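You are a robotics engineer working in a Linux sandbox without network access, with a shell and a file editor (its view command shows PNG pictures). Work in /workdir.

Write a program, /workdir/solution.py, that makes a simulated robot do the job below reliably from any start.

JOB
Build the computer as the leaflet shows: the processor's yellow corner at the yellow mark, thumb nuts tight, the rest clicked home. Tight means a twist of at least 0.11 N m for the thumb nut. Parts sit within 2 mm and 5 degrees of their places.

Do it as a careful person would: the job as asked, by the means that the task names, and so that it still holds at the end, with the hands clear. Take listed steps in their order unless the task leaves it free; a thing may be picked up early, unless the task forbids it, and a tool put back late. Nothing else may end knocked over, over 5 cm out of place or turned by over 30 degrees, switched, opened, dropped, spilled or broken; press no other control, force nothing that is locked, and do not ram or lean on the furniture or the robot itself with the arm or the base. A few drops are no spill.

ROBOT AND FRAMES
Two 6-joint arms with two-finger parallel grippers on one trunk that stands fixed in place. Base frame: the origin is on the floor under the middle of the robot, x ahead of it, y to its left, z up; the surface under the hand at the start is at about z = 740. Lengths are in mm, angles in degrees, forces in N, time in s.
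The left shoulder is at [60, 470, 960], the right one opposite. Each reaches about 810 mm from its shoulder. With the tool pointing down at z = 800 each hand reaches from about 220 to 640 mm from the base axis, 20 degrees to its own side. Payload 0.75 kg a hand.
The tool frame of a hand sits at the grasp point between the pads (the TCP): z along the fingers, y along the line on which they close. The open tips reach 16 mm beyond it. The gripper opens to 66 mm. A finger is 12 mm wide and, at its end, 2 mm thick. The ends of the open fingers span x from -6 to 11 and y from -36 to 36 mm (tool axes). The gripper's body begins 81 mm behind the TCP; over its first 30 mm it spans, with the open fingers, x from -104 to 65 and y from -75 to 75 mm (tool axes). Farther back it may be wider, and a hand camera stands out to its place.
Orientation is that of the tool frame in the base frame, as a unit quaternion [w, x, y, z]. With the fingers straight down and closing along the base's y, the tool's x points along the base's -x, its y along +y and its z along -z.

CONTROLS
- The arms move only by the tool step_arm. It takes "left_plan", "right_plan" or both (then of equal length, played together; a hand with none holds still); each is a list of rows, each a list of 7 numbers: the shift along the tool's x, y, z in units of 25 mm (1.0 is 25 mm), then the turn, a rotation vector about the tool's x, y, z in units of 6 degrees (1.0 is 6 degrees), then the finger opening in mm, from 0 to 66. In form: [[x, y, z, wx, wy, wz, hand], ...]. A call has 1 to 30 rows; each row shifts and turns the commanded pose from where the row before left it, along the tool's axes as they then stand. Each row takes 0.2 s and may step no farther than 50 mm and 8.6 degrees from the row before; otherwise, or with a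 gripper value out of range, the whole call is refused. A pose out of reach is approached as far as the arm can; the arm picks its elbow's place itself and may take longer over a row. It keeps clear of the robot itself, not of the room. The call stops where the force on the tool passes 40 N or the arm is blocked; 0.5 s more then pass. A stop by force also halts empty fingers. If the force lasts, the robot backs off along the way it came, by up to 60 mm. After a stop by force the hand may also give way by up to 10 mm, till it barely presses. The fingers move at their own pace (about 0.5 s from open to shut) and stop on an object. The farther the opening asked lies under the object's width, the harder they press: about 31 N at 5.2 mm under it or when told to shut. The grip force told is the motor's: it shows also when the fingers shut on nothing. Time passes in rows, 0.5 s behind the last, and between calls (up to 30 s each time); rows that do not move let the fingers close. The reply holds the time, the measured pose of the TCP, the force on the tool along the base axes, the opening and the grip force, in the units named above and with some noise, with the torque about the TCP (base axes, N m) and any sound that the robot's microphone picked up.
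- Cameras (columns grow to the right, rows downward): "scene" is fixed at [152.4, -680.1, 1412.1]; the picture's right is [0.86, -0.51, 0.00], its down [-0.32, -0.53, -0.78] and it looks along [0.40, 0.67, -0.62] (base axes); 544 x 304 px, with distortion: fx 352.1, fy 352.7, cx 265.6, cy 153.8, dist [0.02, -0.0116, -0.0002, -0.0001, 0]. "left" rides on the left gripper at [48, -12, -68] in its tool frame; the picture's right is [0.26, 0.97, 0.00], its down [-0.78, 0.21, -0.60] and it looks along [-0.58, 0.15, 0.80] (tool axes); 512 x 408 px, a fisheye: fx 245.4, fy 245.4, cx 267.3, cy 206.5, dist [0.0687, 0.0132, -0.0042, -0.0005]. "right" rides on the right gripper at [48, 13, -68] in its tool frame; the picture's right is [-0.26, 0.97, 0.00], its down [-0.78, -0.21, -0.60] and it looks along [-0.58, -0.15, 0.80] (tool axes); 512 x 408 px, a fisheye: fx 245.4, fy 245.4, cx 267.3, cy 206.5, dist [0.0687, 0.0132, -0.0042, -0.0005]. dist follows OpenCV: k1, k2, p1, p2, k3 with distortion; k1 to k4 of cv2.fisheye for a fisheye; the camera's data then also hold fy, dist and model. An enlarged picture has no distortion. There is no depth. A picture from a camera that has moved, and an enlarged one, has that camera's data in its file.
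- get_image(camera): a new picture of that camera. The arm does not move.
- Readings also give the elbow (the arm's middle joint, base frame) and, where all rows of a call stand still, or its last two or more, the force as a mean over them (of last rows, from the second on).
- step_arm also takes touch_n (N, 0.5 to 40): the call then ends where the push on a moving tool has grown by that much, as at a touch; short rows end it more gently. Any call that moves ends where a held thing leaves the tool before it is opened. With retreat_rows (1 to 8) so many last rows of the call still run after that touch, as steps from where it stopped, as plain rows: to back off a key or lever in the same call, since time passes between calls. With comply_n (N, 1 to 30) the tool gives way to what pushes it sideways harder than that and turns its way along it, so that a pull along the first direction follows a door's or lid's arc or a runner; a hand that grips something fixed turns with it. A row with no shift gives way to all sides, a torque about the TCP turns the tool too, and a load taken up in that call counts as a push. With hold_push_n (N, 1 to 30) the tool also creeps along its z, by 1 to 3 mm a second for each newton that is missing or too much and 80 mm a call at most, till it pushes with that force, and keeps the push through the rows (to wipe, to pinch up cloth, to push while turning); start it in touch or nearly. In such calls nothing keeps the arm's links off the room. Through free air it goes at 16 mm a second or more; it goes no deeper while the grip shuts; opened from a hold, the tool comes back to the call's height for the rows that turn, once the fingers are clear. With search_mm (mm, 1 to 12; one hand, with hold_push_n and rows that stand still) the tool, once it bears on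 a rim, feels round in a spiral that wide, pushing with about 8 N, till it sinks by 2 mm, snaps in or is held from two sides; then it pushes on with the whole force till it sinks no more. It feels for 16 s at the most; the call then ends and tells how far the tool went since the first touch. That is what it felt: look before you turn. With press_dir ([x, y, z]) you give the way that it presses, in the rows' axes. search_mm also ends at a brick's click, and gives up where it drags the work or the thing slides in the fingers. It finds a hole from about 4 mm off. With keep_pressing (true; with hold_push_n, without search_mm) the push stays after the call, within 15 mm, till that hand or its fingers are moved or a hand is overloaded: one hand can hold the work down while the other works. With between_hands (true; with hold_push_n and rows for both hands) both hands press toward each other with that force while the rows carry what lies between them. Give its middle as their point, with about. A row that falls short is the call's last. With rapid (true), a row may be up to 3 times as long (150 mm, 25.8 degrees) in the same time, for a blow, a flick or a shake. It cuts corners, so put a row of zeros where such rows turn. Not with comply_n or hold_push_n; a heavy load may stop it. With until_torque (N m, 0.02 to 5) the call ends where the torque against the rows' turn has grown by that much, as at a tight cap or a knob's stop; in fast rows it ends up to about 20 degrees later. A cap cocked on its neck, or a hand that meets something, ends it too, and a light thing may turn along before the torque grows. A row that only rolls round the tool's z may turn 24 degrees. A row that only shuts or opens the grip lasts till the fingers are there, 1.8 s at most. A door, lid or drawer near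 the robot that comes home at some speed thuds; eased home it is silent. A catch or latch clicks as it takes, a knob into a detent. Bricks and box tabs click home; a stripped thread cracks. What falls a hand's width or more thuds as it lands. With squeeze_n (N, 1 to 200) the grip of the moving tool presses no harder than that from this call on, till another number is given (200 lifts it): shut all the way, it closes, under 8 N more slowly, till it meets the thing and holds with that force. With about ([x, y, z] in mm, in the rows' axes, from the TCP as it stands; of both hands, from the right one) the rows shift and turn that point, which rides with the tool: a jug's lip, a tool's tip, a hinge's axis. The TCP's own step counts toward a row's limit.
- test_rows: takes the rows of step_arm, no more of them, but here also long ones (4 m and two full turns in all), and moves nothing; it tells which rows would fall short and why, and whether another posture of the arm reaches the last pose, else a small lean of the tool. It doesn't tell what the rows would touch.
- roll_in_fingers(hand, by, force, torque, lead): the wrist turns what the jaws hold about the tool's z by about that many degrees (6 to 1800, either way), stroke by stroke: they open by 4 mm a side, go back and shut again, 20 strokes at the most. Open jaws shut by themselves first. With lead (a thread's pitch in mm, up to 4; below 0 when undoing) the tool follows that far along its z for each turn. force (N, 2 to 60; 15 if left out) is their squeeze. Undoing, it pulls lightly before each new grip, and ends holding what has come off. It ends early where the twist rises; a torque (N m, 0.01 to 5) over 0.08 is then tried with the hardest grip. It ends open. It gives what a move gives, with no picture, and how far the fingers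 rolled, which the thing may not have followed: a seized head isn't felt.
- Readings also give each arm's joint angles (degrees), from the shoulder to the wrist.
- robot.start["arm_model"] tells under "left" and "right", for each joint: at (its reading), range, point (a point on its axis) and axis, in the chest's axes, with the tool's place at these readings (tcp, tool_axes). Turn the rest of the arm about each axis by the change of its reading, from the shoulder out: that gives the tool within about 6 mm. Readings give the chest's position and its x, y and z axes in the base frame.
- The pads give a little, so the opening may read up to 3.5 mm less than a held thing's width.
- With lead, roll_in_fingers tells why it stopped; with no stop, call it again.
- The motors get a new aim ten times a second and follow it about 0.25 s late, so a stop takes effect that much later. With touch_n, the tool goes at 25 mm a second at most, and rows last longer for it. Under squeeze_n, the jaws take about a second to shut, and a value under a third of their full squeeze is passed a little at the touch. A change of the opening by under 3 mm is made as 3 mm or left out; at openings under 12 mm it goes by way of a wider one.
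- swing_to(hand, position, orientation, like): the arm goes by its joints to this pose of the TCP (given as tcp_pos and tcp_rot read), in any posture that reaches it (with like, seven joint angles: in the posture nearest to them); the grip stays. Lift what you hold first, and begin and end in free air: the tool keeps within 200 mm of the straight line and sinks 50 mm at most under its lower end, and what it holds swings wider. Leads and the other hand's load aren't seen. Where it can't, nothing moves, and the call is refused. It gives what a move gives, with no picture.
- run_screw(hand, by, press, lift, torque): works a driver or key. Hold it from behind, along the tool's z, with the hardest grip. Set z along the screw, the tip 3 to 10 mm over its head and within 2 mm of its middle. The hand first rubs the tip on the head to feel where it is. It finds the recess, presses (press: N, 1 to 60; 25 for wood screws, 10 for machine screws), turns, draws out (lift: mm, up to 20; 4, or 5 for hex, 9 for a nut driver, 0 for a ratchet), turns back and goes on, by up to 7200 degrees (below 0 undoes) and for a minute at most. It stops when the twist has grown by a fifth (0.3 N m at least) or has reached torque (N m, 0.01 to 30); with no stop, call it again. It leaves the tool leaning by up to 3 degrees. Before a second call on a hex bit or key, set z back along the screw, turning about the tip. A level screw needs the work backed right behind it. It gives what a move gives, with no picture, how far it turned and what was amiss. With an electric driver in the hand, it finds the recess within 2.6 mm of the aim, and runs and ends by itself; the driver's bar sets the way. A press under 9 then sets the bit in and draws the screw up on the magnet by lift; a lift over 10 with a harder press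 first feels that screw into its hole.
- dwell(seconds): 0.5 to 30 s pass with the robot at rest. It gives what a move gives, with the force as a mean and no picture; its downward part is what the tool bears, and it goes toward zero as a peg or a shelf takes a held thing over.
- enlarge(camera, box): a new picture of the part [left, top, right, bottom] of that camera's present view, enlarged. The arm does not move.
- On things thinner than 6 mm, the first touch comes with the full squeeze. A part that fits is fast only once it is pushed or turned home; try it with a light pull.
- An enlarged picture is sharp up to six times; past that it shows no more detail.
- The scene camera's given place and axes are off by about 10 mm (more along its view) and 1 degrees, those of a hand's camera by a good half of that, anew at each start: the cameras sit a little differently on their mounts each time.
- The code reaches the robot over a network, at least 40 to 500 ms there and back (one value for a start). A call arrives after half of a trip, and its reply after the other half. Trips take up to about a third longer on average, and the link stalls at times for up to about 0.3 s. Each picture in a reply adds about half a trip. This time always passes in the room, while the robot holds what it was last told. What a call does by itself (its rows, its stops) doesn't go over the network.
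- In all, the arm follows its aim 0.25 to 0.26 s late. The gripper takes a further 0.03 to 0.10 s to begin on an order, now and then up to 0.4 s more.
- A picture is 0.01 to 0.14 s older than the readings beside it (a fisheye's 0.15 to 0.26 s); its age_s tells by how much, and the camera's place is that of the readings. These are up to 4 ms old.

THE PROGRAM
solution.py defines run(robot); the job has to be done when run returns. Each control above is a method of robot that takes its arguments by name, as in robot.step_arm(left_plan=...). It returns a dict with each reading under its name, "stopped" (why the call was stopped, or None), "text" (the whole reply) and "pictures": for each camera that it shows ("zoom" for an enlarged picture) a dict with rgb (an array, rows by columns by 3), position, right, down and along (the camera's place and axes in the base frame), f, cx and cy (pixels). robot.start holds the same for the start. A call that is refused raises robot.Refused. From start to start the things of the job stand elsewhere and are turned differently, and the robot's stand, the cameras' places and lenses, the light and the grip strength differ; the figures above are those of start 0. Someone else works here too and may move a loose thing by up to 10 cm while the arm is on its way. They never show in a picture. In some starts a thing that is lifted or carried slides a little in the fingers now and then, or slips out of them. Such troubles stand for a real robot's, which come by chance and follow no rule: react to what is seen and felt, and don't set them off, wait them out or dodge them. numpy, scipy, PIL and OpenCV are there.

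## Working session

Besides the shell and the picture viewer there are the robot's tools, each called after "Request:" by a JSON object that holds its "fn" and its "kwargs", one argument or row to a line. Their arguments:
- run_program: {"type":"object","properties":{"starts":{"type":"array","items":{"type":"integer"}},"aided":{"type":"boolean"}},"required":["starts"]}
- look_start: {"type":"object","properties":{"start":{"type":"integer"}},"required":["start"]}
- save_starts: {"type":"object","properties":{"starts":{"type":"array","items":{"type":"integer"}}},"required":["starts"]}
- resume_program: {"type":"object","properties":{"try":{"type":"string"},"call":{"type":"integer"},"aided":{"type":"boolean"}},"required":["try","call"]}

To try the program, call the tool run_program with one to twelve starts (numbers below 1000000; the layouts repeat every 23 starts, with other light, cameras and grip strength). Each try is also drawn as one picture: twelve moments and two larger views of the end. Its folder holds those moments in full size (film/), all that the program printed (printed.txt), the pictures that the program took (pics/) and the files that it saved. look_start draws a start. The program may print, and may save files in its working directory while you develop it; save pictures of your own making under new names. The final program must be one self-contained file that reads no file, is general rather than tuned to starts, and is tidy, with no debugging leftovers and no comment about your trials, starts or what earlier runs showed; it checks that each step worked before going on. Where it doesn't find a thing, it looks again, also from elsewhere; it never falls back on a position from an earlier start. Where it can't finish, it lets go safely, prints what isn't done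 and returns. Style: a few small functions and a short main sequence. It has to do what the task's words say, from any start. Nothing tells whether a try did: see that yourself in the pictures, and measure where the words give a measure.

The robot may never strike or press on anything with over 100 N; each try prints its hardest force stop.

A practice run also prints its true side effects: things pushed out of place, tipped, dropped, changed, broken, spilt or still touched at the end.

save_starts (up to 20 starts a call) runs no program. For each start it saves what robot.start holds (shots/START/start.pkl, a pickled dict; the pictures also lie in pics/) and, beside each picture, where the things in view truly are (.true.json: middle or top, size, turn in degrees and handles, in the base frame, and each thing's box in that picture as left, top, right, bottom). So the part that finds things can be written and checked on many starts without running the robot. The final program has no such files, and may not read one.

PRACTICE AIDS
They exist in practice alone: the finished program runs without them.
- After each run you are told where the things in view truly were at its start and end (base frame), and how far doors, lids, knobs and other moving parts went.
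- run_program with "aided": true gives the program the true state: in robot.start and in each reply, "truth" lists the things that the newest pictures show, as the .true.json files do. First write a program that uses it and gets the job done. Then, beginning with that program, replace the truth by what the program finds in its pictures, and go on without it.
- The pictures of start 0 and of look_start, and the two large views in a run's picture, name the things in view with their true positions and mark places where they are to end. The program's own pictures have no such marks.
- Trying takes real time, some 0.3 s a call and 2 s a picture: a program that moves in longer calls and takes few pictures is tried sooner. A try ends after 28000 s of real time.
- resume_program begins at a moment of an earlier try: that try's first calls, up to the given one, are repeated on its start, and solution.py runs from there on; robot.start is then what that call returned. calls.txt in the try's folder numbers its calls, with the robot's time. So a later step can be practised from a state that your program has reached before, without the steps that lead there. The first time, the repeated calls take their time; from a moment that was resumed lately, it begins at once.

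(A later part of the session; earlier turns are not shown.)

```bash
cd /workdir/dev; cat src/c_kit.py src/d_kin.py
```

```text
# ---------------------------------------------------------------- the kit
# The world frame is the kit's: its origin is the middle of the mat's top, its axes are the base's.

BLUE, WOOD, GREY, BLACK, GREEN = (70, 105, 155), (165, 120, 80), (115, 115, 125), (24, 24, 26), (50, 115, 78)
WHITE, GOLD, DARK, RED, TEAL = (225, 225, 225), (215, 180, 80), (72, 70, 76), (175, 30, 30), (25, 135, 140)
YELLOW, COPPER, PURPLE, CREAM = (220, 175, 45), (150, 75, 35), (80, 40, 140), (215, 195, 160)
STEEL, LIME, SLATE = (190, 190, 200), (60, 160, 60), (50, 65, 90)
QUARTERS = ((1, 1), (-1, 1), (-1, -1), (1, -1))
BOARD_HOLES = ((-90, -90), (90, 90), (-50, -90), (-30, 90))


def rounded(x, y, dx, dy, r, z0, z1, colour, **more):
    a = np.radians([0, 30, 60, 90])
    return prism([(x + sx * (dx / 2 - r + r * c), y + sy * (dy / 2 - r + r * s))
                  for sx, sy in QUARTERS for c, s in zip(np.cos(a), np.sin(a))], z0, z1, colour, **more)


def guides(x, y, dx, dy, lx, ly, wall, z0, z1):
    """Four corner brackets round a seat."""
    walls = []
    for sx, sy in QUARTERS:
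        px, py = x + sx * dx / 2, y + sy * dy / 2
        walls += [box(px, px + sx * wall, py - sy * ly, py + sy * wall, z0, z1, BLACK, weight=0.5),
                  box(px - sx * lx, px, py, py + sy * wall, z0, z1, BLACK, weight=0.5)]
    return walls


BENCH = Shape([
    box(-215, 400, -800, 800, -40, -8, WOOD, weight=0),
    block(0, 0, 355.5, 831.2, -8, 0, BLUE, side=WOOD, weight=0.5),
    *[box(-180, 180, s * 418.3, s * 432, -8, 12.7, WOOD, weight=0.2) for s in (1, -1)],
    *[block(110, y, 78, 15, 0, 17, SLATE, weight=0) for y in (-300, -360)],
    *[block(90, y, 137, 7, 0, 7.9, SLATE, weight=0) for y in (-195, -240)]])
PLATE = Shape([
    rounded(45, 0, 220, 300, 7.7, 0, 9.6, GREY, side=DARK),
    *[disc(45 + x, 40 + y, 5.45, 9.6, 18, (235, 210, 120), sides=6, side=(130, 100, 35)) for x, y in BOARD_HOLES],
    *[disc(45 + x, 40 + y, 2.35, 18, 28.3, STEEL, weight=0.5) for x, y in BOARD_HOLES[:2]],
    *[disc(45 + x, 40 + y, 2.2, 18, 24, GREY, weight=0) for x, y in BOARD_HOLES[2:]],
    disc(-30, -110, 13.9, 9.6, 28, DARK, side=BLACK), disc(-30, -110, 9.5, 28, 28.1, (8, 8, 8)),
    *[block(95, y, 78.6, 15.6, 9.6, 32, BLACK) for y in (-94, -126)]])
LEAFLET = Shape([box(195, 400, -300, 300, -8, 300, WHITE, weight=0)])

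BOARD = Shape([
    block(0, 0, 200, 200, 0, 2, GREEN),
    block(42, 12, 38.3, 38.3, 2, 3.8, GOLD), *guides(42, 12, 38.5, 38.5, 8.3, 8.3, 1.4, 2, 6.2),
    block(-16, 25, 20.3, 70, 2, 4, DARK), *guides(-16, 25, 20.3, 70.4, 1, 26.2, 3.2, 2, 4.1),
    prism([(10.8, 31.4), (10.8, 43.3), (22.7, 43.3)], 2, 2.1, YELLOW),
    block(-84, -50, 27.7, 29.2, 2, 6.3, GREY),
    block(-88, 46.5, 8, 31.8, 2, 8.8, WHITE), block(-52, 16, 8, 92.8, 2, 8.8, WHITE),
    *[block(31, y, 136.5, 6.5, 2, 8, BLACK, weight=0.3) for y in (-65, -87)],
    box(-14.8, 75, 76.2, 100, 2, 29.2, STEEL, side=(35, 70, 50)),
    *[disc(42, y, 4.5, 2, 13.8, WHITE, side=(20, 60, 35), weight=0.5) for y in (-40, 64)],
    *[disc(42, y, 2, 13.8, 25, STEEL, weight=0) for y in (-40, 64)],
    *[disc(88, 12 * k - 22, 3.1, 2, 9.6, WHITE, side=(20, 60, 35)) for k in range(7)],
    *[disc(x, y, r, 2, z, colour) for x, y in BOARD_HOLES for r, z, colour in ((5.7, 2.1, WHITE), (2.85, 2.2, BLACK))]])
PROCESSOR = Shape([block(0, 0, 38, 38, 0, 1.3, GREEN), block(0, 0, 33.8, 33.8, 1.3, 4, (165, 165, 160)),
                   prism([(-16.5, 16.5), (-16.5, 3.5), (-3.5, 16.5)], 4, 4.1, (240, 215, 80))])
COOLER = Shape([block(0, 0, 36, 36, 0, 9.4, COPPER, weight=0), block(0, 0, 52.2, 78.4, 9.4, 31.8, COPPER, weight=0.6),
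                block(0, 0, 18, 119.8, 6.5, 8.5, STEEL), *[disc(0, y, 3.05, 8.5, 8.6, BLACK) for y in (52, -52)],
                *guides(0, 0, 51.3, 51.3, 9.6, 9.6, 1.6, 31.8, 36)])
FAN = Shape([rounded(0, 0, 50.1, 50.1, 3, 0, 15.2, CREAM, side=(130, 115, 90)), disc(0, 0, 22.9, 15.2, 15.3, (45, 42, 38))])
SINK = Shape([block(0, 0, 22, 72, 0, 3, (45, 25, 95), weight=0.5), block(0, 0, 20.3, 72, 3, 13.5, PURPLE, side=(40, 20, 90))])
NUT = Shape([disc(0, 0, 5.3, 0, 29, RED, side=(130, 15, 15)), disc(0, 0, 8.8, 29, 41.8, (110, 15, 15), side=(130, 15, 15)),
             disc(0, 0, 8.1, 41.8, 43, RED, side=(130, 15, 15))])
MEMORY = Shape([block(0, 0, 132.6, 7.3, 6.1, 35.9, RED), box(-66.3, -34.5, -3.65, 3.65, 35.9, 36, WHITE),
                block(0, 0, 131, 1.4, 0, 6.1, GOLD, weight=0)])
GRAPHICS = Shape([block(0, 0, 16, 162, 5, 70.2, DARK, side=(45, 47, 55)), block(0, 0, 1.6, 88, 0, 5, GOLD, weight=0)])
SOUND = Shape([block(0, 0, 11.8, 107.4, 7.3, 56.7, YELLOW), block(0, 0, 1.6, 26, 0, 7.3, GOLD, weight=0)])
DRIVE = Shape([block(0, 0, 69.6, 6.9, 0, 100, TEAL)])
BUTTON = Shape([disc(0, 0, 9, 0, 17, SLATE, weight=0.3), disc(0, 0, 11.95, 17, 23.5, LIME, side=(40, 115, 45)),
                disc(0, 0, 8, 23.5, 25.5, LIME, weight=0)])

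FINGER = [Solid([(x, y, 15) for x in (-2.2, 7.8) for y in (0, 1.4)]
                + [(x, y, -39) for x in (-20.4, 19.3) for y in (4.8, 22.9)], BLACK),
          Solid([(x, y, z) for z, xs, ys in ((-39, (-20.4, 19.3), (4.8, 22.9)), (-52, (-25, 29), (6, 28)),
                                             (-81, (-22, 22), (8, 28))) for x in xs for y in ys], BLACK, weight=0)]
FINGERS = Shape(FINGER), Shape([Solid(s.points * [1, -1, 1], BLACK, weight=s.weight) for s in FINGER])
PALM = Shape([box(-22, 22, -75, 75, -108, -81, BLACK, weight=0), box(-30, 30, -32, 32, -215, -108, BLACK, weight=0),
              box(-104, -30, -23, 23, -140, -96, BLACK, weight=0)])


PINCH = np.array([2.8, 0, 10])


class Grasp:
    """A way to hold a part: the tool's pose in the part's frame, the width held, and how much to shun it."""

    def __init__(self, pose, width, cost, skew=0):
        self.pose, self.width, self.cost, self.skew = pose, width, cost, skew


def pinches(point, axis, width, way=-Z, tilts=range(-60, 61, 5), skews=(0,), cost=0.0):
    """Grasps that close along `axis` and reach as deep as `point` along `way`, tilted about that axis and skewed."""
    found = []
    for tilt in tilts:
        along = rot(np.multiply(axis, tilt)) @ way
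        middle = point - 5 * way * (np.cos(np.radians(tilt)) + abs(np.sin(np.radians(tilt))))
        for across in (axis, -axis):
            for skew in skews:
                R = rot(way * skew) @ np.array([np.cross(across, along), across, along]).T
                found.append(Grasp(frame(middle - R @ PINCH, R), width, cost + abs(tilt) / 60 + abs(skew) / 5, skew))
    return found


def slid(point, along, offsets, price, *how, **more):
    """The same pinches at several offsets along a line, at a price for each mm."""
    return [g for d in offsets for g in pinches(np.array(point) + d * along, *how, cost=price * abs(d), **more)]


def round_pinches(z, width, **more):
    return [g for turn in range(0, 180, 15) for g in pinches(z * Z, rot(Z * turn) @ Y, width, **more)]


class Kind:
    """A kind of part: its shape, where the kit keeps it, how it can be held, and the turns that leave it alike."""

    def __init__(self, name, shape, homes, grasps, turns=(0,), weight=0.3):
        self.name, self.shape, self.homes, self.grasps, self.turns = name, shape, homes, grasps, turns
        self.weight = weight
        self.skin = shape.skin(max(5, shape.radius / 8))


SKEWS = (0, -6, 6, -12, 12, -18, 18, -24, 24)
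ANY_TURN = range(0, 360, 15)
KINDS = {kind.name: kind for kind in (
    Kind('plate', PLATE, [(0, 0, 0)], []),
    Kind('motherboard', BOARD, [(50, 290, 12)], slid((12, 88.1, 8), X, (0, -10), 0.02, Y, 23.8), weight=2.5),
    Kind('processor', PROCESSOR, [(-115, 210, 10)],
         [g for a, b in ((X, Y), (Y, X)) for g in slid((0, 0, -0.7), a, (0, -4, 4), 0.1, b, 38, skews=SKEWS)]),
    Kind('cooler', COOLER, [(-115, 330, 0)], slid((0, 0, 18), Y, (0, -10, 10, -20, 20), 0.05, X, 52.2, skews=SKEWS), (0, 180)),
    Kind('thumb nut', NUT, [(-120, y, 0) for y in (135, 83, 31, -21)], round_pinches(30.5, 17.5), ANY_TURN),
    Kind('fan', FAN, [(-120, -90, 0)],
         [g for a, b in ((X, Y), (Y, X)) for g in slid((0, 0, 4), a, (0, -7, 7), 0.05, b, 50, skews=SKEWS)], (0, 90, 180, 270)),
    Kind('heat sink', SINK, [(-135, -185, 0)], slid((0, 0, 4), Y, (0, -12, 12, -24, 24), 0.03, X, 20.3), (0, 180)),
    Kind('memory stick', MEMORY, [(90, -195, 2), (90, -240, 2)], slid((0, 0, 18), X, range(-45, 46, 15), 0.03, Y, 7.3)),
    Kind('sound card', SOUND, [(-85, -320.7, 2)], slid((0, 0, 36), Y, range(-30, 31, 15), 0.03, X, 11.8)),
    Kind('graphics card', GRAPHICS, [(-20, -317.6, 2)], slid((0, 0, 48), Y, range(-45, 46, 15), 0.03, X, 16)),
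    Kind('power button', BUTTON, [(-140, -290, 0)], round_pinches(18, 24), ANY_TURN),
    Kind('drive', DRIVE, [(110, -300, 0), (110, -360, 0)], slid((0, 0, 78), X, (0, -15, 15), 0.03, Y, 6.9)))}


class Part(Body):
    """A part; `seen` tells that its place is roughly known, `sure` that it can serve as a landmark."""

    def __init__(self, kind, home):
        super().__init__(kind.shape, frame(home))
        self.kind, self.seen, self.sure, self.fitted = kind, True, True, kind.name == 'plate'

    @property
    def middle(self):
        return apply(self.pose, self.shape.middle)


# ---------------------------------------------------------------- arm kinematics

SHOULDER = {'left': np.array([60.0, 470, 960]), 'right': np.array([60.0, -470, 960])}
SIGNS = {'left': np.array([-1, 1, 1, -1, 1, -1]), 'right': np.ones(6)}
AXES = (Z, Y, Y, Z, Y, Z)
LINKS = np.array([(0, 0, 0), (60, 0, 300), (0, 0, 300), (0, 0, 0), (0, 0, 0), (0, 0, 199.7)])
LOWEST, HIGHEST = np.array([-170, -100, 22, -165, -100, -170]), np.array([170, 69, 170, 165, 120, 170])


def chain(side, q):
    """The frame of each joint, and last that of the tool."""
    frames = [frame(SHOULDER[side])]
    for turn, axis, link in zip(q, AXES, LINKS):
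        R = rot(axis * turn)
        frames.append(frames[-1] @ frame(R @ link, R))
    return frames


def forward(side, q):
    return chain(side, q)[-1]


def jacobian(side, q):
    """Shift (mm) and turn (degrees) of the tool per degree of each joint."""
    *joints, tool = chain(side, q)
    axes = np.array([T[:3, :3] @ axis for T, axis in zip(joints, AXES)])
    arms = tool[:3, 3] - np.array([T[:3, 3] for T in joints])
    return np.hstack([np.radians(np.cross(axes, arms)), axes]).T


def stretch(side, T):
    """How far the wrist is from the shoulder; the arm is straight at 606 mm."""
    return np.linalg.norm(T[:3, 3] - LINKS[5, 2] * T[:3, 2] - SHOULDER[side])


def inverse(side, T, near=None):
    """Joint angles for a tool pose: with the wrist bent down, or else closest to `near`."""
    w = T[:3, 3] - LINKS[5, 2] * T[:3, 2] - SHOULDER[side]
    upper, fore, crank = np.hypot(60, 300), 300, heading((300, 60))
    bend = np.arccos(np.clip((w @ w - upper ** 2 - fore ** 2) / (2 * upper * fore), -1, 0.99))
    lift = heading((w[2], np.hypot(w[0], w[1]))) - heading((upper + fore * np.cos(bend), fore * np.sin(bend)))
    q = [heading(w), lift - crank, np.degrees(bend) + crank]
    M = (rot(Z * q[0]) @ rot(Y * (q[1] + q[2]))).T @ T[:3, :3]
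    roll, pitch, spin = heading(M[:2, 2]), angle(M[:, 2], Z), heading((-M[2, 0], M[2, 1]))
    options = [np.array([*q, roll, pitch, spin]), np.array([*q, roll + 180, -pitch, spin + 180])]
    if near is None:
        return options[0]
    return min((near + wrap(option - near) for option in options), key=lambda option: np.abs(option - near).sum())


def gap(A, B):
    """Shift and turn, along the base axes, that lead from pose B to pose A."""
    return np.r_[A[:3, 3] - B[:3, 3], rotvec(A[:3, :3] @ B[:3, :3].T)]


def between(A, B, share):
    d = gap(B, A) * share
    return frame(A[:3, 3] + d[:3], rot(d[3:]) @ A[:3, :3])


def aimed(azimuth, tilt, roll=0):
    """Tool orientation whose fingers lean by `tilt` from straight down toward `azimuth`."""
    return rot(Z * azimuth) @ rot(Y * (180 - tilt)) @ rot(Z * roll)
```

```bash
cd /workdir/dev; cat src/e_arm.py
```

```text
# ---------------------------------------------------------------- arm control

KIT_AT = np.array([500.0, -20, 748])
STIFFNESS = np.array([1050, 3800, 4500, 700, 1200, 400])
EYES = {'left': twist([47.7, -12.2, -68.2, -31.1, -24.05, 72.35]), 'right': twist([47.7, 12.7, -68.3, -25.72, -33.42, 100.78])}
OPEN = 66
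# The errors of an arm's readings: joint offsets, flex of shoulder and elbow, place of the base, play in the joints.
OFFSET, FLEX, BASE, PLAY = slice(0, 6), slice(6, 8), slice(8, 11), slice(11, 17)
PLAY_SIZE = np.array([0.08, 0.08, 0.08, 0.15, 0.15, 0.15])
HAND_BALLS = np.array([(0, 0, -150, 45), (-65, 0, -118, 45), (0, 48, -92, 36), (0, -48, -92, 36), (0, 0, -92, 40), (48, 0, -72, 24),
                       (0, 35, -50, 30), (0, -35, -50, 30), (0, 25, -10, 26), (0, -25, -10, 26)])
CLOUD = np.vstack([np.zeros(3), np.random.default_rng(0).normal(size=(2000, 3))])
RADII = np.r_[np.full(7, 50), np.full(7, 42), HAND_BALLS[:, 3]]


class Trouble(Exception):
    """A step did not go as it should."""


class Arm:
    """One arm: its readings, the joint angles it is told, and what pictures have taught about its errors."""

    def __init__(self, robot, side):
        self.robot, self.side, self.eye = robot, side, EYES[side]
        self.errors = np.r_[np.zeros(8), -KIT_AT, np.zeros(6)]
        self.doubt = np.diag(np.r_[1.5, 1.2, 1.5, 2.5, 2.5, 2.5, 1, 1, 15, 15, 1, PLAY_SIZE] ** 2)
        self.edges = np.zeros((2, 6))
        self.opening, self.held, self.grasp, self.aim, self.heard = OPEN, None, None, None, ''
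        self.q = None
        self.read(robot.start)
        self.aim = self.q + self.slack(self.q).mean(0)
        self.told_eye = inv(forward(side, self.q)) @ camera_pose(robot.start['pictures'][side])
        self.sample = {key: value for key, value in robot.start['pictures'][side].items()}

    def read(self, reply):
        side = self.side
        w, *v = reply[side + '_tcp_rot']
        q = np.delete(reply[side + '_joint angles'], 2) * SIGNS[side]
        self.refine(q, frame(reply[side + '_tcp_pos'], Rotation.from_quat([*v, w]).as_matrix()))
        self.force, self.moment = np.array(reply[side + '_force']), np.array(reply[side + '_moment'])
        self.width = reply[side + '_grip_width']

    def refine(self, q, tool):
        """Take in joint readings, sharpened by the finer reading of the tool's pose."""
        J = jacobian(self.side, q)
        q = q + np.linalg.solve(J.T @ J + 2 * np.eye(6), J.T @ gap(tool, forward(self.side, q)))
        if self.q is not None:
            keep = np.ones(17)
            keep[PLAY] = np.exp(-np.abs(q - self.q) / 6 - 0.05)
            self.errors, self.doubt = self.errors * keep, self.doubt * np.outer(keep, keep)
            self.doubt[PLAY, PLAY] += np.diag((1 - keep[PLAY] ** 2) * PLAY_SIZE ** 2)
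        self.q = q

    def levers(self, q):
        """The lever (m) that a weight at the tool has on each joint."""
        return -np.degrees(jacobian(self.side, q)[2]) / 1000

    def joint_errors(self, q):
        """The matrix that turns the errors into angles at the joints."""
        M = np.zeros((6, 17))
        M[:, OFFSET] = M[:, PLAY] = np.eye(6)
        M[1:3, FLEX] = np.diag(self.levers(q)[1:3] - [0.5, 0.3])
        return M

    def true(self, q):
        return shifted(forward(self.side, q + self.joint_errors(q) @ self.errors), self.errors[BASE])

    @property
    def tool(self):
        return self.true(self.q)

    @property
    def shoulder(self):
        return SHOULDER[self.side] + self.errors[BASE]

    def solve(self, T, near=None):
        """The joint readings at which the tool truly stands at T."""
        q = inverse(self.side, shifted(T, -self.errors[BASE]), near)
        return q - self.joint_errors(q) @ self.errors

    def margin(self, T, near=None):
        """How many degrees the tightest joint has to spare at T."""
        if stretch(self.side, shifted(T, -self.errors[BASE])) > 603:
            return -99.0
        q = self.solve(T, near)
        if np.linalg.norm((apply(T, [-30, 0, -170]) - self.errors[BASE])[:2]) < 230:
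            return -99.0
        return min((q - LOWEST).min(), (HIGHEST - q).min(), abs(q[4]) - 8)

    def sensitivity(self):
        H = jacobian(self.side, self.q) @ self.joint_errors(self.q)
        H[:3, BASE] = np.eye(3)
        return H

    def learn(self, tool, doubt):
        """Kalman update from a sighting of the tool's true pose."""
        H = self.sensitivity()
        gain = self.doubt @ H.T @ np.linalg.inv(H @ self.doubt @ H.T + doubt)
        self.errors = self.errors + gain @ gap(tool, self.tool)
        self.doubt = self.doubt - gain @ H @ self.doubt

    def bodies(self, q=None):
        tool = self.tool if q is None else self.true(q)
        return [Body(shape, tool @ frame(Y * s * self.width / 2)) for shape, s in zip(FINGERS, (1, -1))] + [Body(PALM, tool)]

    def balls(self, q):
        """The middles of the balls that cover the arm."""
        frames = chain(self.side, q + self.joint_errors(q) @ self.errors)
        shoulder, elbow, wrist = (frames[k][:3, 3] for k in (0, 2, 3))
        return np.vstack([np.linspace(shoulder, elbow, 7), np.linspace(elbow, wrist, 7),
                          apply(frames[-1], HAND_BALLS[:, :3])]) + self.errors[BASE]

    def slack(self, q):
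        """How far the command must lead each joint to move it down and up its scale, against weight and friction."""
        lever = self.levers(q)
        sag = -lever * [0, 2.35, 1.4, 3.5, 3, 0]
        if self.held:
            sag = sag + self.bear(apply(inv(self.grasp.pose), self.held.shape.middle), self.held.kind.weight * Z, q)
        friction = np.array([0.25, 0.21 + abs(lever[1]), 0.35, 0.15, 0.17, 0.3])
        return np.array([sag - friction, sag + friction]) + self.edges

    def call(self, control, **arguments):
        reply = getattr(self.robot, control)(**arguments)
        self.read(reply)
        self.heard += ' '.join(line for line in reply['text'].splitlines() if 'sound' in line or 'click' in line)
        if self.held:
            self.held.pose = self.tool @ inv(self.grasp.pose)
        return reply

    def swing(self, aim):
        T = forward(self.side, aim)
        *v, w = Rotation.from_matrix(T[:3, :3]).as_quat()
        self.call('swing_to', hand=self.side, position=T[:3, 3].tolist(), orientation=[w, *v],
                  like=np.insert(aim * SIGNS[self.side], 2, 0).tolist())
        self.aim, self.edges = aim, 0.6 * self.edges

    def send(self, aims, **options):
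        """Play commanded joint angles as rows."""
        rows, last = [], self.aim
        for aim in aims:
            aim = np.clip(aim, LOWEST - [4, 3, 8, 9, 4, 4], HIGHEST + [4, 0.9, 6, 9, 5, 4])
            d = gap(forward(self.side, aim), forward(self.side, last))
            count = int(max(np.linalg.norm(d[:3]) / 42, np.linalg.norm(d[3:]) / 7.5, np.abs(aim - last).max() / 12)) + 1
            steps = np.linspace(last, aim, count + 1)
            for a, b in zip(steps, steps[1:]):
                d = untwist(inv(forward(self.side, a)) @ forward(self.side, b))
                rows.append((b, [*(d / [25, 25, 25, 6, 6, 6]).round(6).tolist(), float(self.opening)]))
            last = aim
        for start in range(0, len(rows), 30):
            some = rows[start:start + 30]
            reply = self.call('step_arm', **{self.side + '_plan': [row for _, row in some]}, **options)
            self.aim = some[-1][0]
            if reply['stopped']:
                self.aim = self.q + self.slack(self.q).mean(0)
                raise Trouble('the %s arm stopped: %s' % (self.side, reply['stopped']))

    def follow(self, path, free=True, opening=None, **options):
        """Move through joint readings, leading each joint by its slack; in free air, learn that slack."""
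        lead, last, aims, heading_ = self.aim - self.q, self.q, [], np.zeros(6)
        if opening is not None:
            self.opening, aims = opening, [self.aim]
        for q in path:
            lead = np.clip(lead + 10 * (q - last), *self.slack(q))
            heading_ = np.clip(heading_ + q - last, -0.3, 0.3)
            aims.append(q + lead)
            last = q
        before = self.q
        self.send(aims, **options)
        if free:
            self.learn_slack(heading_ * (np.abs(self.q - before) > 0.15))

    def learn_slack(self, moved):
        beyond = self.aim - self.q - self.slack(self.q)
        at_edge = [(moved < -0.1) | (beyond[0] < 0), (moved > 0.1) | (beyond[1] > 0)]
        self.edges = np.clip(self.edges + 0.35 * beyond * at_edge, -0.8, 0.8)
        self.edges[:, 3:] = self.edges[:, 3:].mean(0)

    def line(self, start, goal, pace):
        """Joint readings along a straight line, `pace` mm apart and closer toward the end."""
        d = gap(goal, start)
        count = int(max(np.linalg.norm(d[:3]), 4 * np.linalg.norm(d[3:])) / pace) + 1
        shares = np.r_[np.arange(1, count) / count, 1 - 0.4 / count, 1 - 0.12 / count, 1]
        path = [self.q]
        for share in shares:
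            path.append(self.solve(between(start, goal, share), path[-1]))
        return path[1:]

    def move(self, goal, pace=10, free=True):
        self.follow(self.line(self.tool, goal, pace), free)

    def nudge(self, goal, point, free=True):
        """Bring a point of the tool to its goal by a pure shift of the command, which leaves the wrist calm."""
        tool, J = self.tool, jacobian(self.side, self.q)
        J[:3] += np.cross(np.radians(J[3:].T), tool[:3, :3] @ point).T
        miss = np.r_[apply(goal, point) - apply(tool, point), gap(goal, tool)[3:]]
        band, per_mm = self.slack(self.q), np.linalg.inv(jacobian(self.side, self.aim))[:, :3]
        shift, before = np.zeros(3), self.q
        for size in (5, 2, 0.7, 0.25):
            shifts = shift + size * CLOUD
            lead = np.clip(self.aim - self.q, *band) + shifts @ per_mm.T
            left = miss - (lead - np.clip(lead, *band)) @ J.T
            shift = shifts[(((left / [0.3, 0.3, 1, 1, 1, 1]) ** 2).sum(1) + (shifts ** 2).sum(1) / 150).argmin()]
        self.send([inverse(self.side, shifted(forward(self.side, self.aim), shift), self.aim)])
        if free:
            self.learn_slack(self.q - before)

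    def miss(self, goal, point):
        return apply(goal, point) - apply(self.tool, point)

    def settle(self, goal, point=PINCH, within=(0.6, 1.5, 0.9), tries=6):
        """Correct the tool until a point of it is close enough to its goal: sideways, in height and in angle."""
        for _ in range(tries):
            miss, askew = self.miss(goal, point), np.abs(gap(goal, self.tool)[3:]).max()
            if askew > within[2] or miss[2] > within[1] or np.linalg.norm(miss) > 5:
                self.follow([self.solve(goal, self.q)] * 2)
            elif np.hypot(*miss[:2]) > within[0] or miss[2] < -within[1]:
                self.nudge(goal, point)
            else:
                return True
        return False

    def lower(self, goal, point, entry):
        """Creep straight down to a pose, or until something bears the tool; tells the height that is left.

        The last of the way before the height `entry` is only taken when the point is well in line.
        """
        stuck = waited = 0
        while stuck < 3 and self.miss(goal, point)[2] < -0.4:
            *aside, height = -self.miss(goal, point)
            wait = entry + 0.5 < height < entry + 3 and np.hypot(*aside) > 0.45 and waited < 5
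            step = 0.2 if wait else min(2.5, max(1.6, height - entry - 2.2)) if height > entry else 2.5
            self.nudge(shifted(goal, max(height - step, -0.8) * Z), point, free=height - step > entry + 0.5)
            waited += wait
            stuck = stuck + 1 if not wait and height + self.miss(goal, point)[2] < 0.4 else 0
            say('  lower', -self.miss(goal, point), self.force)
        return -self.miss(goal, point)[2]

    def grip(self, opening, squeeze=200):
        self.opening = float(np.clip(opening, 0, OPEN))
        self.send([self.aim], squeeze_n=squeeze)

    def bear(self, point, force, q):
        """The lead of each joint that makes a point of the tool push with a force."""
        lever = self.true(q)[:3, :3] @ point
        J = jacobian(self.side, q)
        return (np.degrees(J[:3]).T @ force + J[3:].T @ np.cross(lever, force)) / STIFFNESS

    def press(self, point, force, rows=4):
        """Push a point of the tool with a force from where it stands, and wait for it to give."""
        sag = self.slack(self.q)
        lead = self.bear(point, force, self.q)
        lead = lead + sag.mean(0) + np.clip(lead, *(sag - sag.mean(0)))
        self.send(list(np.linspace(self.aim, self.q + lead, rows + 1)[1:]) + [self.q + lead])

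    def relax(self):
        self.send(np.linspace(self.aim, self.q + self.slack(self.q).mean(0), 4)[1:])
```

```bash
cd /workdir/dev; cat src/f_scene.py
```

```text
# ---------------------------------------------------------------- the scene as the robot knows it

FLOOR = np.diag([0.02, 0.02, 0.02, 0.004, 0.004, 0.004])


class Scene:
    """The bench, the parts and both arms, kept in line with the hand cameras' pictures."""

    def __init__(self, robot):
        self.robot = robot
        self.bench, self.leaflet = Body(BENCH, frame()), Body(LEAFLET, frame())
        self.parts = [Part(kind, home) for kind in KINDS.values() for home in kind.homes]
        self.arms = [Arm(robot, side) for side in SHOULDER]

    def other(self, arm):
        return self.arms[arm is self.arms[0]]

    def hands(self):
        return [body for arm in self.arms for body in arm.bodies()]

    def things(self):
        return [self.bench, self.leaflet] + [part for part in self.parts if part.seen]

    def marks(self, without=()):
        return [self.bench] + [part for part in self.parts if part.sure and part not in without]

    def picture(self, arm, point=None, radius=None):
        """The whole view of a hand's camera, or an enlarged one of a ball round a point."""
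        camera = arm.tool @ arm.eye
        if point is None:
            picture = self.robot.get_image(camera=arm.side)['pictures'][arm.side]
            arm.refine(arm.q, camera_pose(picture) @ inv(arm.told_eye))
            return Shot(picture, arm.tool @ arm.eye)
        wide = Shot(arm.sample, camera)
        half = np.clip(wide.f[0] * radius / np.linalg.norm(point - camera[:3, 3]), 40, 130)
        middle = np.clip(wide.project(point), half, wide.size - half)
        reply = self.robot.enlarge(camera=arm.side, box=[int(v) for v in (*(middle - half), *(middle + half))])
        return Shot(reply['pictures']['zoom'], camera)

    def locate(self, arm, shots, marks=None, search=True):
        """Find the camera among the things whose places are sure, and learn the arm's errors from that."""
        marks = marks or self.marks()
        others = self.hands() + [body for body in self.things() if body not in marks]
        for widen in (1.3, 3) if search else (1.3,):
            H, tool = arm.sensitivity(), arm.tool
            spread = widen * np.linalg.cholesky(H @ arm.doubt @ H.T + np.diag([1, 1, 1, 0.1, 0.1, 0.1]))
            fit = Fit(shots, marks, others, frame(tool[:3, 3]), spread, search)
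            if fit.score > 0.45 and fit.count > 60:
                arm.learn(inv(fit.move) @ tool, 4 * fit.doubt + FLOOR)
                break
        for shot in shots:
            shot.pose = arm.tool @ arm.eye
        if arm.held:
            arm.held.pose = arm.tool @ inv(arm.grasp.pose)
        return fit.score > 0.45

    def look(self, arm, point=None, radius=45, without=(), close=None):
        """Take a whole picture and an enlarged one; the things in `close` have the last word on the camera's place."""
        shots = [self.picture(arm)]
        self.locate(arm, shots, self.marks(without))
        if point is not None and shots[0].inside(shots[0].project(point), 20):
            shots.append(self.picture(arm, point, radius))
            self.locate(arm, shots, close or self.marks(without), search=False)
        return shots

    def track_build(self, shots, spread=3):
        """The plate slides on the mat when it is pushed: follow it with all that is on it."""
        build = [part for part in self.parts if part.fitted]
        others = self.hands() + [body for body in self.things() if body not in build]
        fit = Fit(shots, build, others, frame(build[0].middle), spread * np.array([1, 1, 0.02, 0.01, 0.01, 0.4]))
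        for part in build if fit.good else ():
            part.pose = fit.move @ part.pose
        say('build', fit.score, fit.change)
        return fit.good

    def calibrate_eye(self, arm, shots):
        """Find where the camera sits on its hand from the outline of the open fingers."""
        for spread in ([5, 5, 6, 0.4, 0.4, 0.4], [3, 3, 4, 0.3, 0.3, 0.3]):
            for shot in shots:
                shot.pose = arm.tool @ arm.eye
            fit = Fit(shots, arm.bodies()[:2], [], shots[0].pose, spread)
            arm.eye = inv(arm.tool) @ inv(fit.move) @ shots[0].pose

    def find_kit(self, shots):
        """Shift the kit under the first pictures until its colours match them."""
        xs, ys = np.meshgrid(np.arange(-200, 200, 14.0), np.arange(-440, 440, 14.0))
        eye = np.array([0, 0, 5000.0])
        rays = unit(np.c_[xs.ravel(), ys.ravel(), np.zeros(xs.size)] - eye)
        depth, _, _, colour = cast([self.bench] + self.parts, eye, rays)
        points, model = eye + rays * depth[:, None], hue(colour)
        shifts = np.array([(x, y, 0) for x in range(-120, 121, 10) for y in range(-180, 181, 10)], float)
        total = np.zeros(len(shifts))
        for shot in shots:
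            pixels = shot.project(points + shifts[:, None])
            seen = lookup(cv2.GaussianBlur(shot.rgb, (0, 0), 4), pixels)
            w = (shot.inside(pixels) & (seen.max(-1) > 55))[..., None]
            a, b = (w * (v - (w * v).sum(1, keepdims=True) / (1 + w.sum(1, keepdims=True))) for v in (hue(seen), model))
            total += (a * b).sum((1, 2)) / np.sqrt(((a * a).sum((1, 2)) + 3) * ((b * b).sum((1, 2)) + 3))
        for arm in self.arms:
            arm.errors[BASE] -= shifts[total.argmax()]

    def fit(self, part, shots, spread, at=None):
        others = self.hands() + [body for body in self.things() if body is not part]
        return Fit(shots, [part], others, frame(part.middle if at is None else at), spread)

    def measure(self, part, shots, prior, at=None):
        """Correct a part's pose from one camera's shots, which tell its distance poorly.

        `prior` is the covariance of its error about a point; returns the fit and what is left of that.
        """
        base = frame(part.middle if at is None else at)
        fit = self.fit(part, shots, 1.5 * np.linalg.cholesky(prior), base[:3, 3])
        if not fit.good:
            return fit, prior
        sight = np.r_[unit(part.middle - shots[0].pose[:3, 3]), 0, 0, 0]
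        gain = prior @ np.linalg.inv(prior + 4 * fit.doubt + FLOOR + 6 * np.outer(sight, sight))
        part.pose = base @ twist(gain @ fit.change) @ inv(base) @ part.pose
        return fit, prior - gain @ prior

    def look_at_held(self, arm, point, radius, spread=(1.2, 0.6, 1.2, 0.8, 3, 0.8), close=None):
        """Measure how a part sits in the fingers, with the same hand's camera."""
        shots = self.look(arm, point, radius, close=close)
        tool = arm.tool
        axes = np.kron(np.eye(2), tool[:3, :3]) * spread
        fit, arm.grasp.doubt = self.measure(arm.held, shots, axes @ axes.T, apply(tool, PINCH))
        arm.grasp.pose = inv(arm.held.pose) @ tool
        snap('held %.2f' % fit.score, shots)
        return fit.good

    def watch_held(self, arm, point, radius, close=None):
        """Measure where a held part is with the other hand's camera, and share its error between arm and grasp."""
        shots = self.look(self.other(arm), point, radius, close=close)
        H = arm.sensitivity()
        fit, _ = self.measure(arm.held, shots, H @ arm.doubt @ H.T + arm.grasp.doubt, apply(arm.tool, PINCH))
        if fit.good:
            arm.learn(arm.held.pose @ arm.grasp.pose, arm.grasp.doubt + FLOOR)
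            arm.grasp.pose = inv(arm.held.pose) @ arm.tool
        snap('watch %.2f' % fit.score, shots)
        return fit.good
```

```bash
cd /workdir/dev; cat src/g_plan.py src/h_skills.py src/i_screw.py
```

```text
# ---------------------------------------------------------------- planning

TIP_SKIN, ROOT_SKIN, PALM_SKIN = Shape(FINGER[:1]).skin(4), Shape(FINGER[1:]).skin(10), PALM.skin(12)
BALL = unit([(x, y, z) for x in (-1, 0, 1) for y in (-1, 0, 1) for z in (-1, 0, 1) if x or y or z])


def hand_skin(arm, opening):
    """Points on a hand in the tool frame, and the room that each of them wants."""
    fingers = [(skin + Y * opening / 2) * [1, s, 1] for skin in (TIP_SKIN, ROOT_SKIN) for s in (1, -1)]
    camera = apply(EYES[arm.side], 10.5 * BALL - 11 * Z)
    points = np.vstack(fingers + [camera, PALM_SKIN])
    return points, np.interp(points[:, 2], [-100, -60, 0], [5, 3.5, 0])


def room(scene, arm, tool, opening, moved=None):
    """The room that a hand has to spare at a pose, with some parts put at other poses."""
    points, wanted = hand_skin(arm, opening)
    points, moved = apply(tool, points), moved or {}
    bodies = [scene.bench, scene.leaflet] + [Body(p.shape, moved.get(p, p.pose)) for p in scene.parts if p.seen or p in moved]
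    return min((body.distance(points) - wanted).min() for body in bodies)


def headroom(scene, arm, tool):
    """The room round a hand and its load on the way somewhere."""
    points = hand_skin(arm, arm.width)[0][::3]
    if arm.held:
        points = np.vstack([points, apply(inv(arm.grasp.pose), arm.held.kind.skin)])
    points = apply(tool, points)
    bodies = [scene.bench, scene.leaflet] + [p for p in scene.parts if p.seen and p is not arm.held]
    return min(body.distance(points).min() for body in bodies)


def gape(grasp):
    """How far to open the fingers round a part."""
    return min(OPEN, grasp.width + 11 + grasp.width * abs(grasp.skew) / 60)


def reach_cost(arm, tool):
    """What it costs to work at a pose: infinite out of reach, and more near the joints' limits."""
    margin = min(arm.margin(tool), arm.margin(shifted(tool, 25 * Z)) + 2) if arm.margin(tool) > 0 else -1
    return 3 * np.exp(-margin / 2.5) if margin > 0 else np.inf


def room_cost(scene, arm, part, pose, grasp):
    spare = min(room(scene, arm, shifted(pose @ grasp.pose, lift * Z), gape(grasp), {part: pose}) for lift in (0, 14))
    return 2 * np.exp(-spare) if spare > 0 else np.inf


def elbow_room(scene, arm, q, other_q=None):
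    """The room between an arm and the other one."""
    other = scene.other(arm)
    balls = other.balls(other.q if other_q is None else other_q)
    return (np.linalg.norm(arm.balls(q)[:, None] - balls, axis=2) - RADII - RADII[:, None]).min()


def travel(scene, arm, goal, shoo=True):
    """Carry a hand to a pose, high enough to clear everything."""
    start = arm.tool
    for height in np.arange(min(start[2, 3], goal[2, 3]), 330, 15):
        high = [shifted(T, Z * max(0, height - T[2, 3])) for T in (start, goal)]
        ends = arm.solve(high[0], arm.q), arm.solve(high[1])
        count = int(max(np.abs(ends[1] - ends[0]).max() / 7, np.linalg.norm(gap(*high)[:3]) / 30)) + 2
        across = list(np.linspace(*ends, count))
        if all(headroom(scene, arm, arm.true(q)) > 24 for q in across):
            break
    down = [arm.solve(between(high[1], goal, s), ends[1]) for s in np.linspace(0, 1, int((high[1] - goal)[2, 3] / 15) + 2)]
    if shoo and min(elbow_room(scene, arm, q) for q in across + down) < 25:
        park(scene, scene.other(arm))
    if high[0][2, 3] > start[2, 3] + 1:
        arm.follow(arm.line(start, high[0], 15)[:-2])
    arm.swing(arm.q + arm.slack(arm.q).mean(0))
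    if min(abs(q[4]) for q in across) < 12:
        for q in across[4::5] + across[-1:]:
            arm.swing(q + arm.slack(q).mean(0))
        across = []
    arm.follow(across + down)


def park(scene, arm):
    side = np.sign(SHOULDER[arm.side][1])
    travel(scene, arm, frame(arm.shoulder + [230, -60 * side, 20], aimed(-15 * side, 0)), shoo=False)


def viewpoint(arm, point, azimuth, tilt, roll, distance):
    """The tool pose from which a hand's camera sees a point just past the fingers."""
    R = aimed(azimuth, tilt, roll) @ rot(18 * Y)
    return frame(point - distance * aimed(azimuth, tilt)[:, 2] - R @ arm.eye[:3, 3], R)


def visible(scene, camera, points, other, q, without):
    """The share of some points that a camera can see past the other arm, at these joint angles, and the parts."""
    rays, far = unit(points - camera), np.linalg.norm(points - camera, axis=1)
    bodies = other.bodies(q) + [scene.bench, scene.leaflet] + [p for p in scene.parts if p.seen and p not in without]
    balls = other.balls(q)[:16] - camera
    along = np.clip(rays @ balls.T, 0, far[:, None])
    hidden = ((balls ** 2).sum(1) - 2 * along * (rays @ balls.T) + along ** 2 < RADII[:16] ** 2).any(1)
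    return np.mean((cast(bodies, camera, rays)[0] > far - 1) & ~hidden)


def watch(scene, arm, part, pose, tool, start):
    """Take a free hand to where it sees a part well at a pose, out of the way of the other hand's trip there."""
    points, point = apply(pose, part.kind.skin[::max(1, len(part.kind.skin) // 60)]), apply(pose, part.shape.middle)
    other = scene.other(arm)
    q, closing = other.solve(tool), heading(tool[:3, 1])
    trip = [q, other.solve(start), *np.linspace(*(other.solve(shifted(T, 60 * Z)) for T in (tool, start)), 5)]
    options = []
    for azimuth, tilt, roll, distance in product(range(-180, 180, 15), (25, 38, 50, 60), (0, 180), (170, 220, 280, 340)):
        tool = viewpoint(arm, point, azimuth, tilt, roll, distance + part.shape.radius / 2)
        if arm.margin(tool) > 4 and all(elbow_room(scene, arm, arm.solve(tool), at) > 35 for at in trip):
            options.append((distance / 400 + np.sin(np.radians(azimuth - closing)) ** 2 + abs(tilt - 48) / 40
                            + np.abs(arm.solve(tool) - arm.q).max() / 400, tool))
    best = np.inf, None
    for cost, tool in sorted(options, key=lambda option: option[0]):
        if cost < best[0] and headroom(scene, arm, tool) > 28:
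            cost += 3 * (1 - visible(scene, (tool @ arm.eye)[:3, 3], points, other, q, [part]))
            best = min(best, (cost, tool), key=lambda option: option[0])
    arm.opening = OPEN
    travel(scene, arm, best[1])
    build = [other for other in scene.parts if other.fitted]
    shots = [scene.picture(arm)]
    scene.locate(arm, shots, scene.marks(build))
    scene.track_build(shots)
    snap('post', scene.look(arm, point, part.shape.radius + 25))


def plan_direct(scene, part, goal, arms=None):
    """The best hand, grasp and final pose for taking a part straight to its goal."""
    options = []
    ends = [(abs(wrap(turn)) / 900, goal @ frame(R=rot(Z * turn))) for turn in part.kind.turns]
    for arm in arms or scene.arms:
        known = {}
        for grasp in part.kind.grasps:
            cost = grasp.cost + reach_cost(arm, part.pose @ grasp.pose)
            for extra, end in ends if cost < np.inf else ():
                key = ((end @ grasp.pose).round(2) + 0.0).tobytes()
                if key not in known:
                    known[key] = reach_cost(arm, end @ grasp.pose)
                options.append((cost + known[key] + extra, arm, grasp, end))
    best = (np.inf,)
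    for cost, arm, grasp, end in sorted(options, key=lambda option: option[0])[:400]:
        if cost >= best[0]:
            break
        cost += room_cost(scene, arm, part, end, grasp)
        if cost < best[0]:
            cost += room_cost(scene, arm, part, part.pose, grasp)
        if cost < best[0]:
            best = cost, arm, grasp, end
    return best


# ---------------------------------------------------------------- picking and placing

def begin(scene):
    """Find the kit and each camera's place in the first pictures."""
    shots = [Shot(arm.sample, arm.tool @ arm.eye) for arm in scene.arms]
    for arm, shot in zip(scene.arms, shots):
        scene.calibrate_eye(arm, [shot])
        shot.pose = arm.tool @ arm.eye
    scene.find_kit(shots)
    for arm, shot in zip(scene.arms, shots):
        for _ in range(2):
            shot.pose = arm.tool @ arm.eye
            scene.locate(arm, [shot])
        snap('begin', [shot])


SURVEY = ((-100, 300, -10, 0, 0), (60, 270, -10, 30, 70), (-110, 90, -45, 10, -80), (60, 60, -45, 35, 0))


def survey(scene):
    """Look over the whole bench with both hands."""
    shots = []
    for arm in scene.arms:
        side = np.sign(SHOULDER[arm.side][1])
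        for x, y, azimuth, tilt, roll in SURVEY:
            travel(scene, arm, viewpoint(arm, np.array([x, y * side, 0]), azimuth * side, tilt, roll * side, 300))
            shots += scene.look(arm)
            snap('survey', shots[-1:]); say(arm.errors[:11], arm.margin(arm.tool))
    return shots


def pick(scene, arm, part, grasp, squeeze=200):
    """Close in on a part with a look at each stage, grip it and lift it."""
    arm.opening = gape(grasp)
    travel(scene, arm, shifted(part.pose @ grasp.pose, 45 * Z))
    for height, spread in ((20, [3, 3, 0.5, 0.5, 0.5, 3]), (0, [1, 1, 0.3, 0.3, 0.3, 1])):
        shots = scene.look(arm, part.middle, part.shape.radius, without=[part])
        fit, _ = scene.measure(part, shots, np.diag(spread) ** 2)
        say('pick look', fit.score, untwist(part.pose)); snap('pick', shots)
        arm.move(shifted(part.pose @ grasp.pose, height * Z), 6)
    ok = arm.settle(part.pose @ grasp.pose, within=(1.0, 1.2, 1.0))
    say('at grasp', ok, gap(arm.tool, part.pose @ grasp.pose))
    arm.grip(0, squeeze)
    say('gripped', arm.width, gap(arm.tool, part.pose @ grasp.pose), arm.force)
    arm.held, arm.grasp, part.sure = part, Grasp(inv(part.pose) @ arm.tool, grasp.width, 0, grasp.skew), False
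    before = arm.grasp.pose
    arm.move(shifted(arm.tool, 25 * Z), 5)
    ok = scene.look_at_held(arm, part.middle, part.shape.radius, (1.5, 1.5, 1.5, 2, 3, 2))
    say('lifted', ok, arm.width, untwist(before @ inv(arm.grasp.pose)), untwist(part.pose), arm.force)


def foot(arm):
    """Where the held part's foot is in the tool frame."""
    return inv(arm.grasp.pose)[:3, 3]


def sight(scene, arm, goal, host):
    """Measure the held part against what it goes into, with both cameras."""
    part = arm.held
    point, radius = (part.middle + goal[:3, 3]) / 2, part.shape.radius + 12
    a = scene.look_at_held(arm, point, radius, close=[host])
    own = gap(part.pose, goal)
    b = scene.watch_held(arm, point, radius, close=[host])
    say('sight', a, b, own, gap(part.pose, goal))
    return a or b


def like(part, goal):
    """The goal, turned about its axis as the part now stands if the part is round."""
    if part.kind.turns is not ANY_TURN:
        return goal
    return goal @ frame(R=rot(Z * rotvec(inv(goal) @ part.pose)[2]))


def align(scene, arm, goal, host, height):
    """Bring the held part to some height over its goal, by sight."""
    askew = np.clip(40 / arm.held.shape.radius, 0.4, 1.2)
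    for _ in range(4):
        sight(scene, arm, goal, host)
        hover = shifted(like(arm.held, goal), height * Z)
        miss = gap(arm.held.pose, hover)
        if np.hypot(*miss[:2]) < 1.5 and -2 < miss[2] < 3 and np.abs(miss[3:]).max() < askew:
            return
        if np.linalg.norm(miss[:3]) > 5:
            arm.move(shifted(hover, 1.5 * Z) @ arm.grasp.pose, 4)
        ok = arm.settle(hover @ arm.grasp.pose, foot(arm), (1, 1.5, 0.8 * askew), 4)
        say(' settled', ok, gap(arm.held.pose, hover))


# ---------------------------------------------------------------- thumb nuts

PITCH, RUN, STRIDE = 0.8, 4.7, 7


def plan_strokes(scene, nut, seat):
    """The hand, and the longest sweep of grasps round a nut's head that it can make clockwise."""
    best = (0,)
    for arm, tilt, roll in product(scene.arms, (0, 15, 25, 35, 45, 55, 65), (0, 180)):
        R = [aimed(azimuth, tilt, roll) for azimuth in range(180, -360, -STRIDE)]
        tools = [frame(seat[:3, 3] + 37 * Z - turn @ PINCH, turn) for turn in R]
        sweep = []
        for tool, margin in zip(tools, [min(arm.margin(tool), arm.margin(shifted(tool, 20 * Z))) for tool in tools]):
            fits = margin > 2 and room(scene, arm, tool, 32, {nut: seat}) > 1
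            sweep = sweep + [tool] if fits else []
            worth = min(len(sweep), 26) - tilt / 30
            if worth > best[0]:
                best = worth, arm, sweep[-26:]
    return best[1:]


def screw(scene, nut, seat):
    """Turn a nut down its stud, stroke by stroke, until the fingers slip on it."""
    arm, sweep = plan_strokes(scene, nut, seat)
    say('strokes', arm.side, len(sweep) * STRIDE, angle(sweep[0][:3, 2], -Z))
    arm.opening = 32
    travel(scene, arm, shifted(sweep[len(sweep) // 2], 30 * Z))
    snap('screw', scene.look(arm, nut.middle, 35))
    arm.move(shifted(sweep[len(sweep) // 2], RUN * Z), 5)
    done, twists = 0, []
    while done < 8 * 360:
        lift = max(0, RUN - PITCH * done / 360) * Z
        back = [arm.solve(shifted(tool, lift)) for tool in sweep[:(len(sweep) if done else len(sweep) // 2)][::-1]]
        arm.follow(back + back[-1:], opening=32)
        miss = arm.miss(shifted(sweep[0], lift), PINCH)
        if done < 360:
            arm.settle(shifted(sweep[0], lift), within=(1, 1.5, 2))
        arm.follow([arm.solve(shifted(tool, lift - Z)) for tool in sweep + sweep[-1:]], False, opening=0)
        done += STRIDE * (len(sweep) - 1)
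        twists.append(arm.moment[2])
        g = scene.robot.get_image(camera=arm.side)
        say(done, miss, arm.miss(shifted(sweep[-1], lift), PINCH), arm.moment, arm.force, arm.width, [(t['centre'], t['yaw'], t['tilt']) for t in g.get('truth', ()) if 'nut' in t['name'] and np.hypot(*(np.array(t['centre']) - KIT_AT - seat[:3, 3])[:2]) < 15])
        if arm.width < 10 or (len(twists) > 4 and min(twists[-2:]) > np.median(twists) + 0.07):
            break
    arm.grip(32)
    arm.move(shifted(arm.tool, 30 * Z), 6)
```

```bash
cd /workdir/dev; cat xc.py x2.py; ls x*.py; ls /workdir/runs | tail -30
```

```text
def truth(scene,arm,name,near=None):
    g=scene.robot.get_image(camera=arm.side)
    say('truth',[(np.array(t['centre'])-KIT_AT,t['yaw'],t['tilt']) for t in g.get('truth',()) if name in t['name'] and (near is None or np.hypot(*(np.array(t['centre'])-KIT_AT-near)[:2])<40)])
def carry(scene,part,host,seat,entry,arms=None):
    cost,arm,grasp,end=plan_direct(scene,part,host.pose@frame(seat),arms)
    say(part.kind.name,arm.side,cost,untwist(grasp.pose),angle(grasp.pose[:3,2],-Z),grasp.skew)
    rel=inv(host.pose)@end
    watch(scene,scene.other(arm),part,shifted(end,entry*Z),shifted(end,(entry+6)*Z)@grasp.pose,part.pose@grasp.pose)
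    end=scene.end=host.pose@rel
    pick(scene,arm,part,grasp)
    travel(scene,arm,shifted(end,(entry+14)*Z)@arm.grasp.pose)
    return arm,end
def insert(scene,arm,end,host,entry,home,force=6,tries=6):
    for k in range(tries):
        align(scene,arm,end,host,entry+6)
        end=like(arm.held,end)
        left=arm.lower(end@arm.grasp.pose,foot(arm),entry)
        if left>home:
            arm.press(foot(arm),-force*Z); left=gap(arm.held.pose,end)[2]; say('pressed',gap(arm.held.pose,end),arm.force)
        sight(scene,arm,end,host)
        if gap(arm.held.pose,end)[2]<home: return True
        arm.relax(); arm.move(shifted(arm.tool,(entry+7-left)*Z),4)
    return False
def release(scene,arm):
    part=arm.held; arm.relax(); arm.held=None; arm.grip(gape(arm.grasp)); arm.move(shifted(arm.tool,30*Z),5)
    sh=scene.look(scene.other(arm),part.middle,part.shape.radius+10); f,_=scene.measure(part,sh,np.diag([1,1,2,1,1,1.])**2); say('released',f.score,untwist(part.pose)); snap('rel',sh)
def done(scene,part,pose):
    part.pose=pose; part.sure=part.fitted=True
def experiment(scene):
    rng=np.random.default_rng(0); rec=[]
    begin(scene)
    for arm,s in zip(scene.arms,(-1,1)):
        for j,(p,az,tilt) in enumerate((((-45,-50*s,140),40*s,0),((110,-90*s,110),35*s,35))):
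            T0=frame(p,aimed(az,tilt)); travel(scene,arm,T0)
            def note(k): rec.append((arm.side,j,k,arm.aim.copy(),arm.q.copy(),arm.force.copy(),arm.moment.copy(),arm.slack(arm.q)-arm.edges,arm.edges.copy()))
            note('start')
            for i in range(4):
                T=shifted(T0,rng.normal(size=3)*[1.5,1.5,0])
                arm.move(shifted(T,12*Z)); note('move'); arm.move(T,4); note('move')
                for k in range(9):
                    if k>=3: T=shifted(T,-1.5*Z)
                    arm.nudge(T,np.zeros(3)); note(tuple(gap(arm.tool,T)))
                arm.call('dwell',seconds=1); note('dwell')
        park(scene,arm)
    pickle.dump(rec,open('rec.pkl','wb'))
x1.py
x2.py
x3.py
x4.py
xc.py
014_start29
015_start29
016_start29
017_start29
018_start29
019_start29
020_start29
021_start29
022_start29
023_start29
024_start29
025_start23
025_start27
025_start30
025_start31
025_start37
025_start40
025_start42
025_start45
026_start29
027_start29
028_start29
029_start52
030_start52
031_start52
032_start52
033_start52
033_start53
033_start54
033_start55
```

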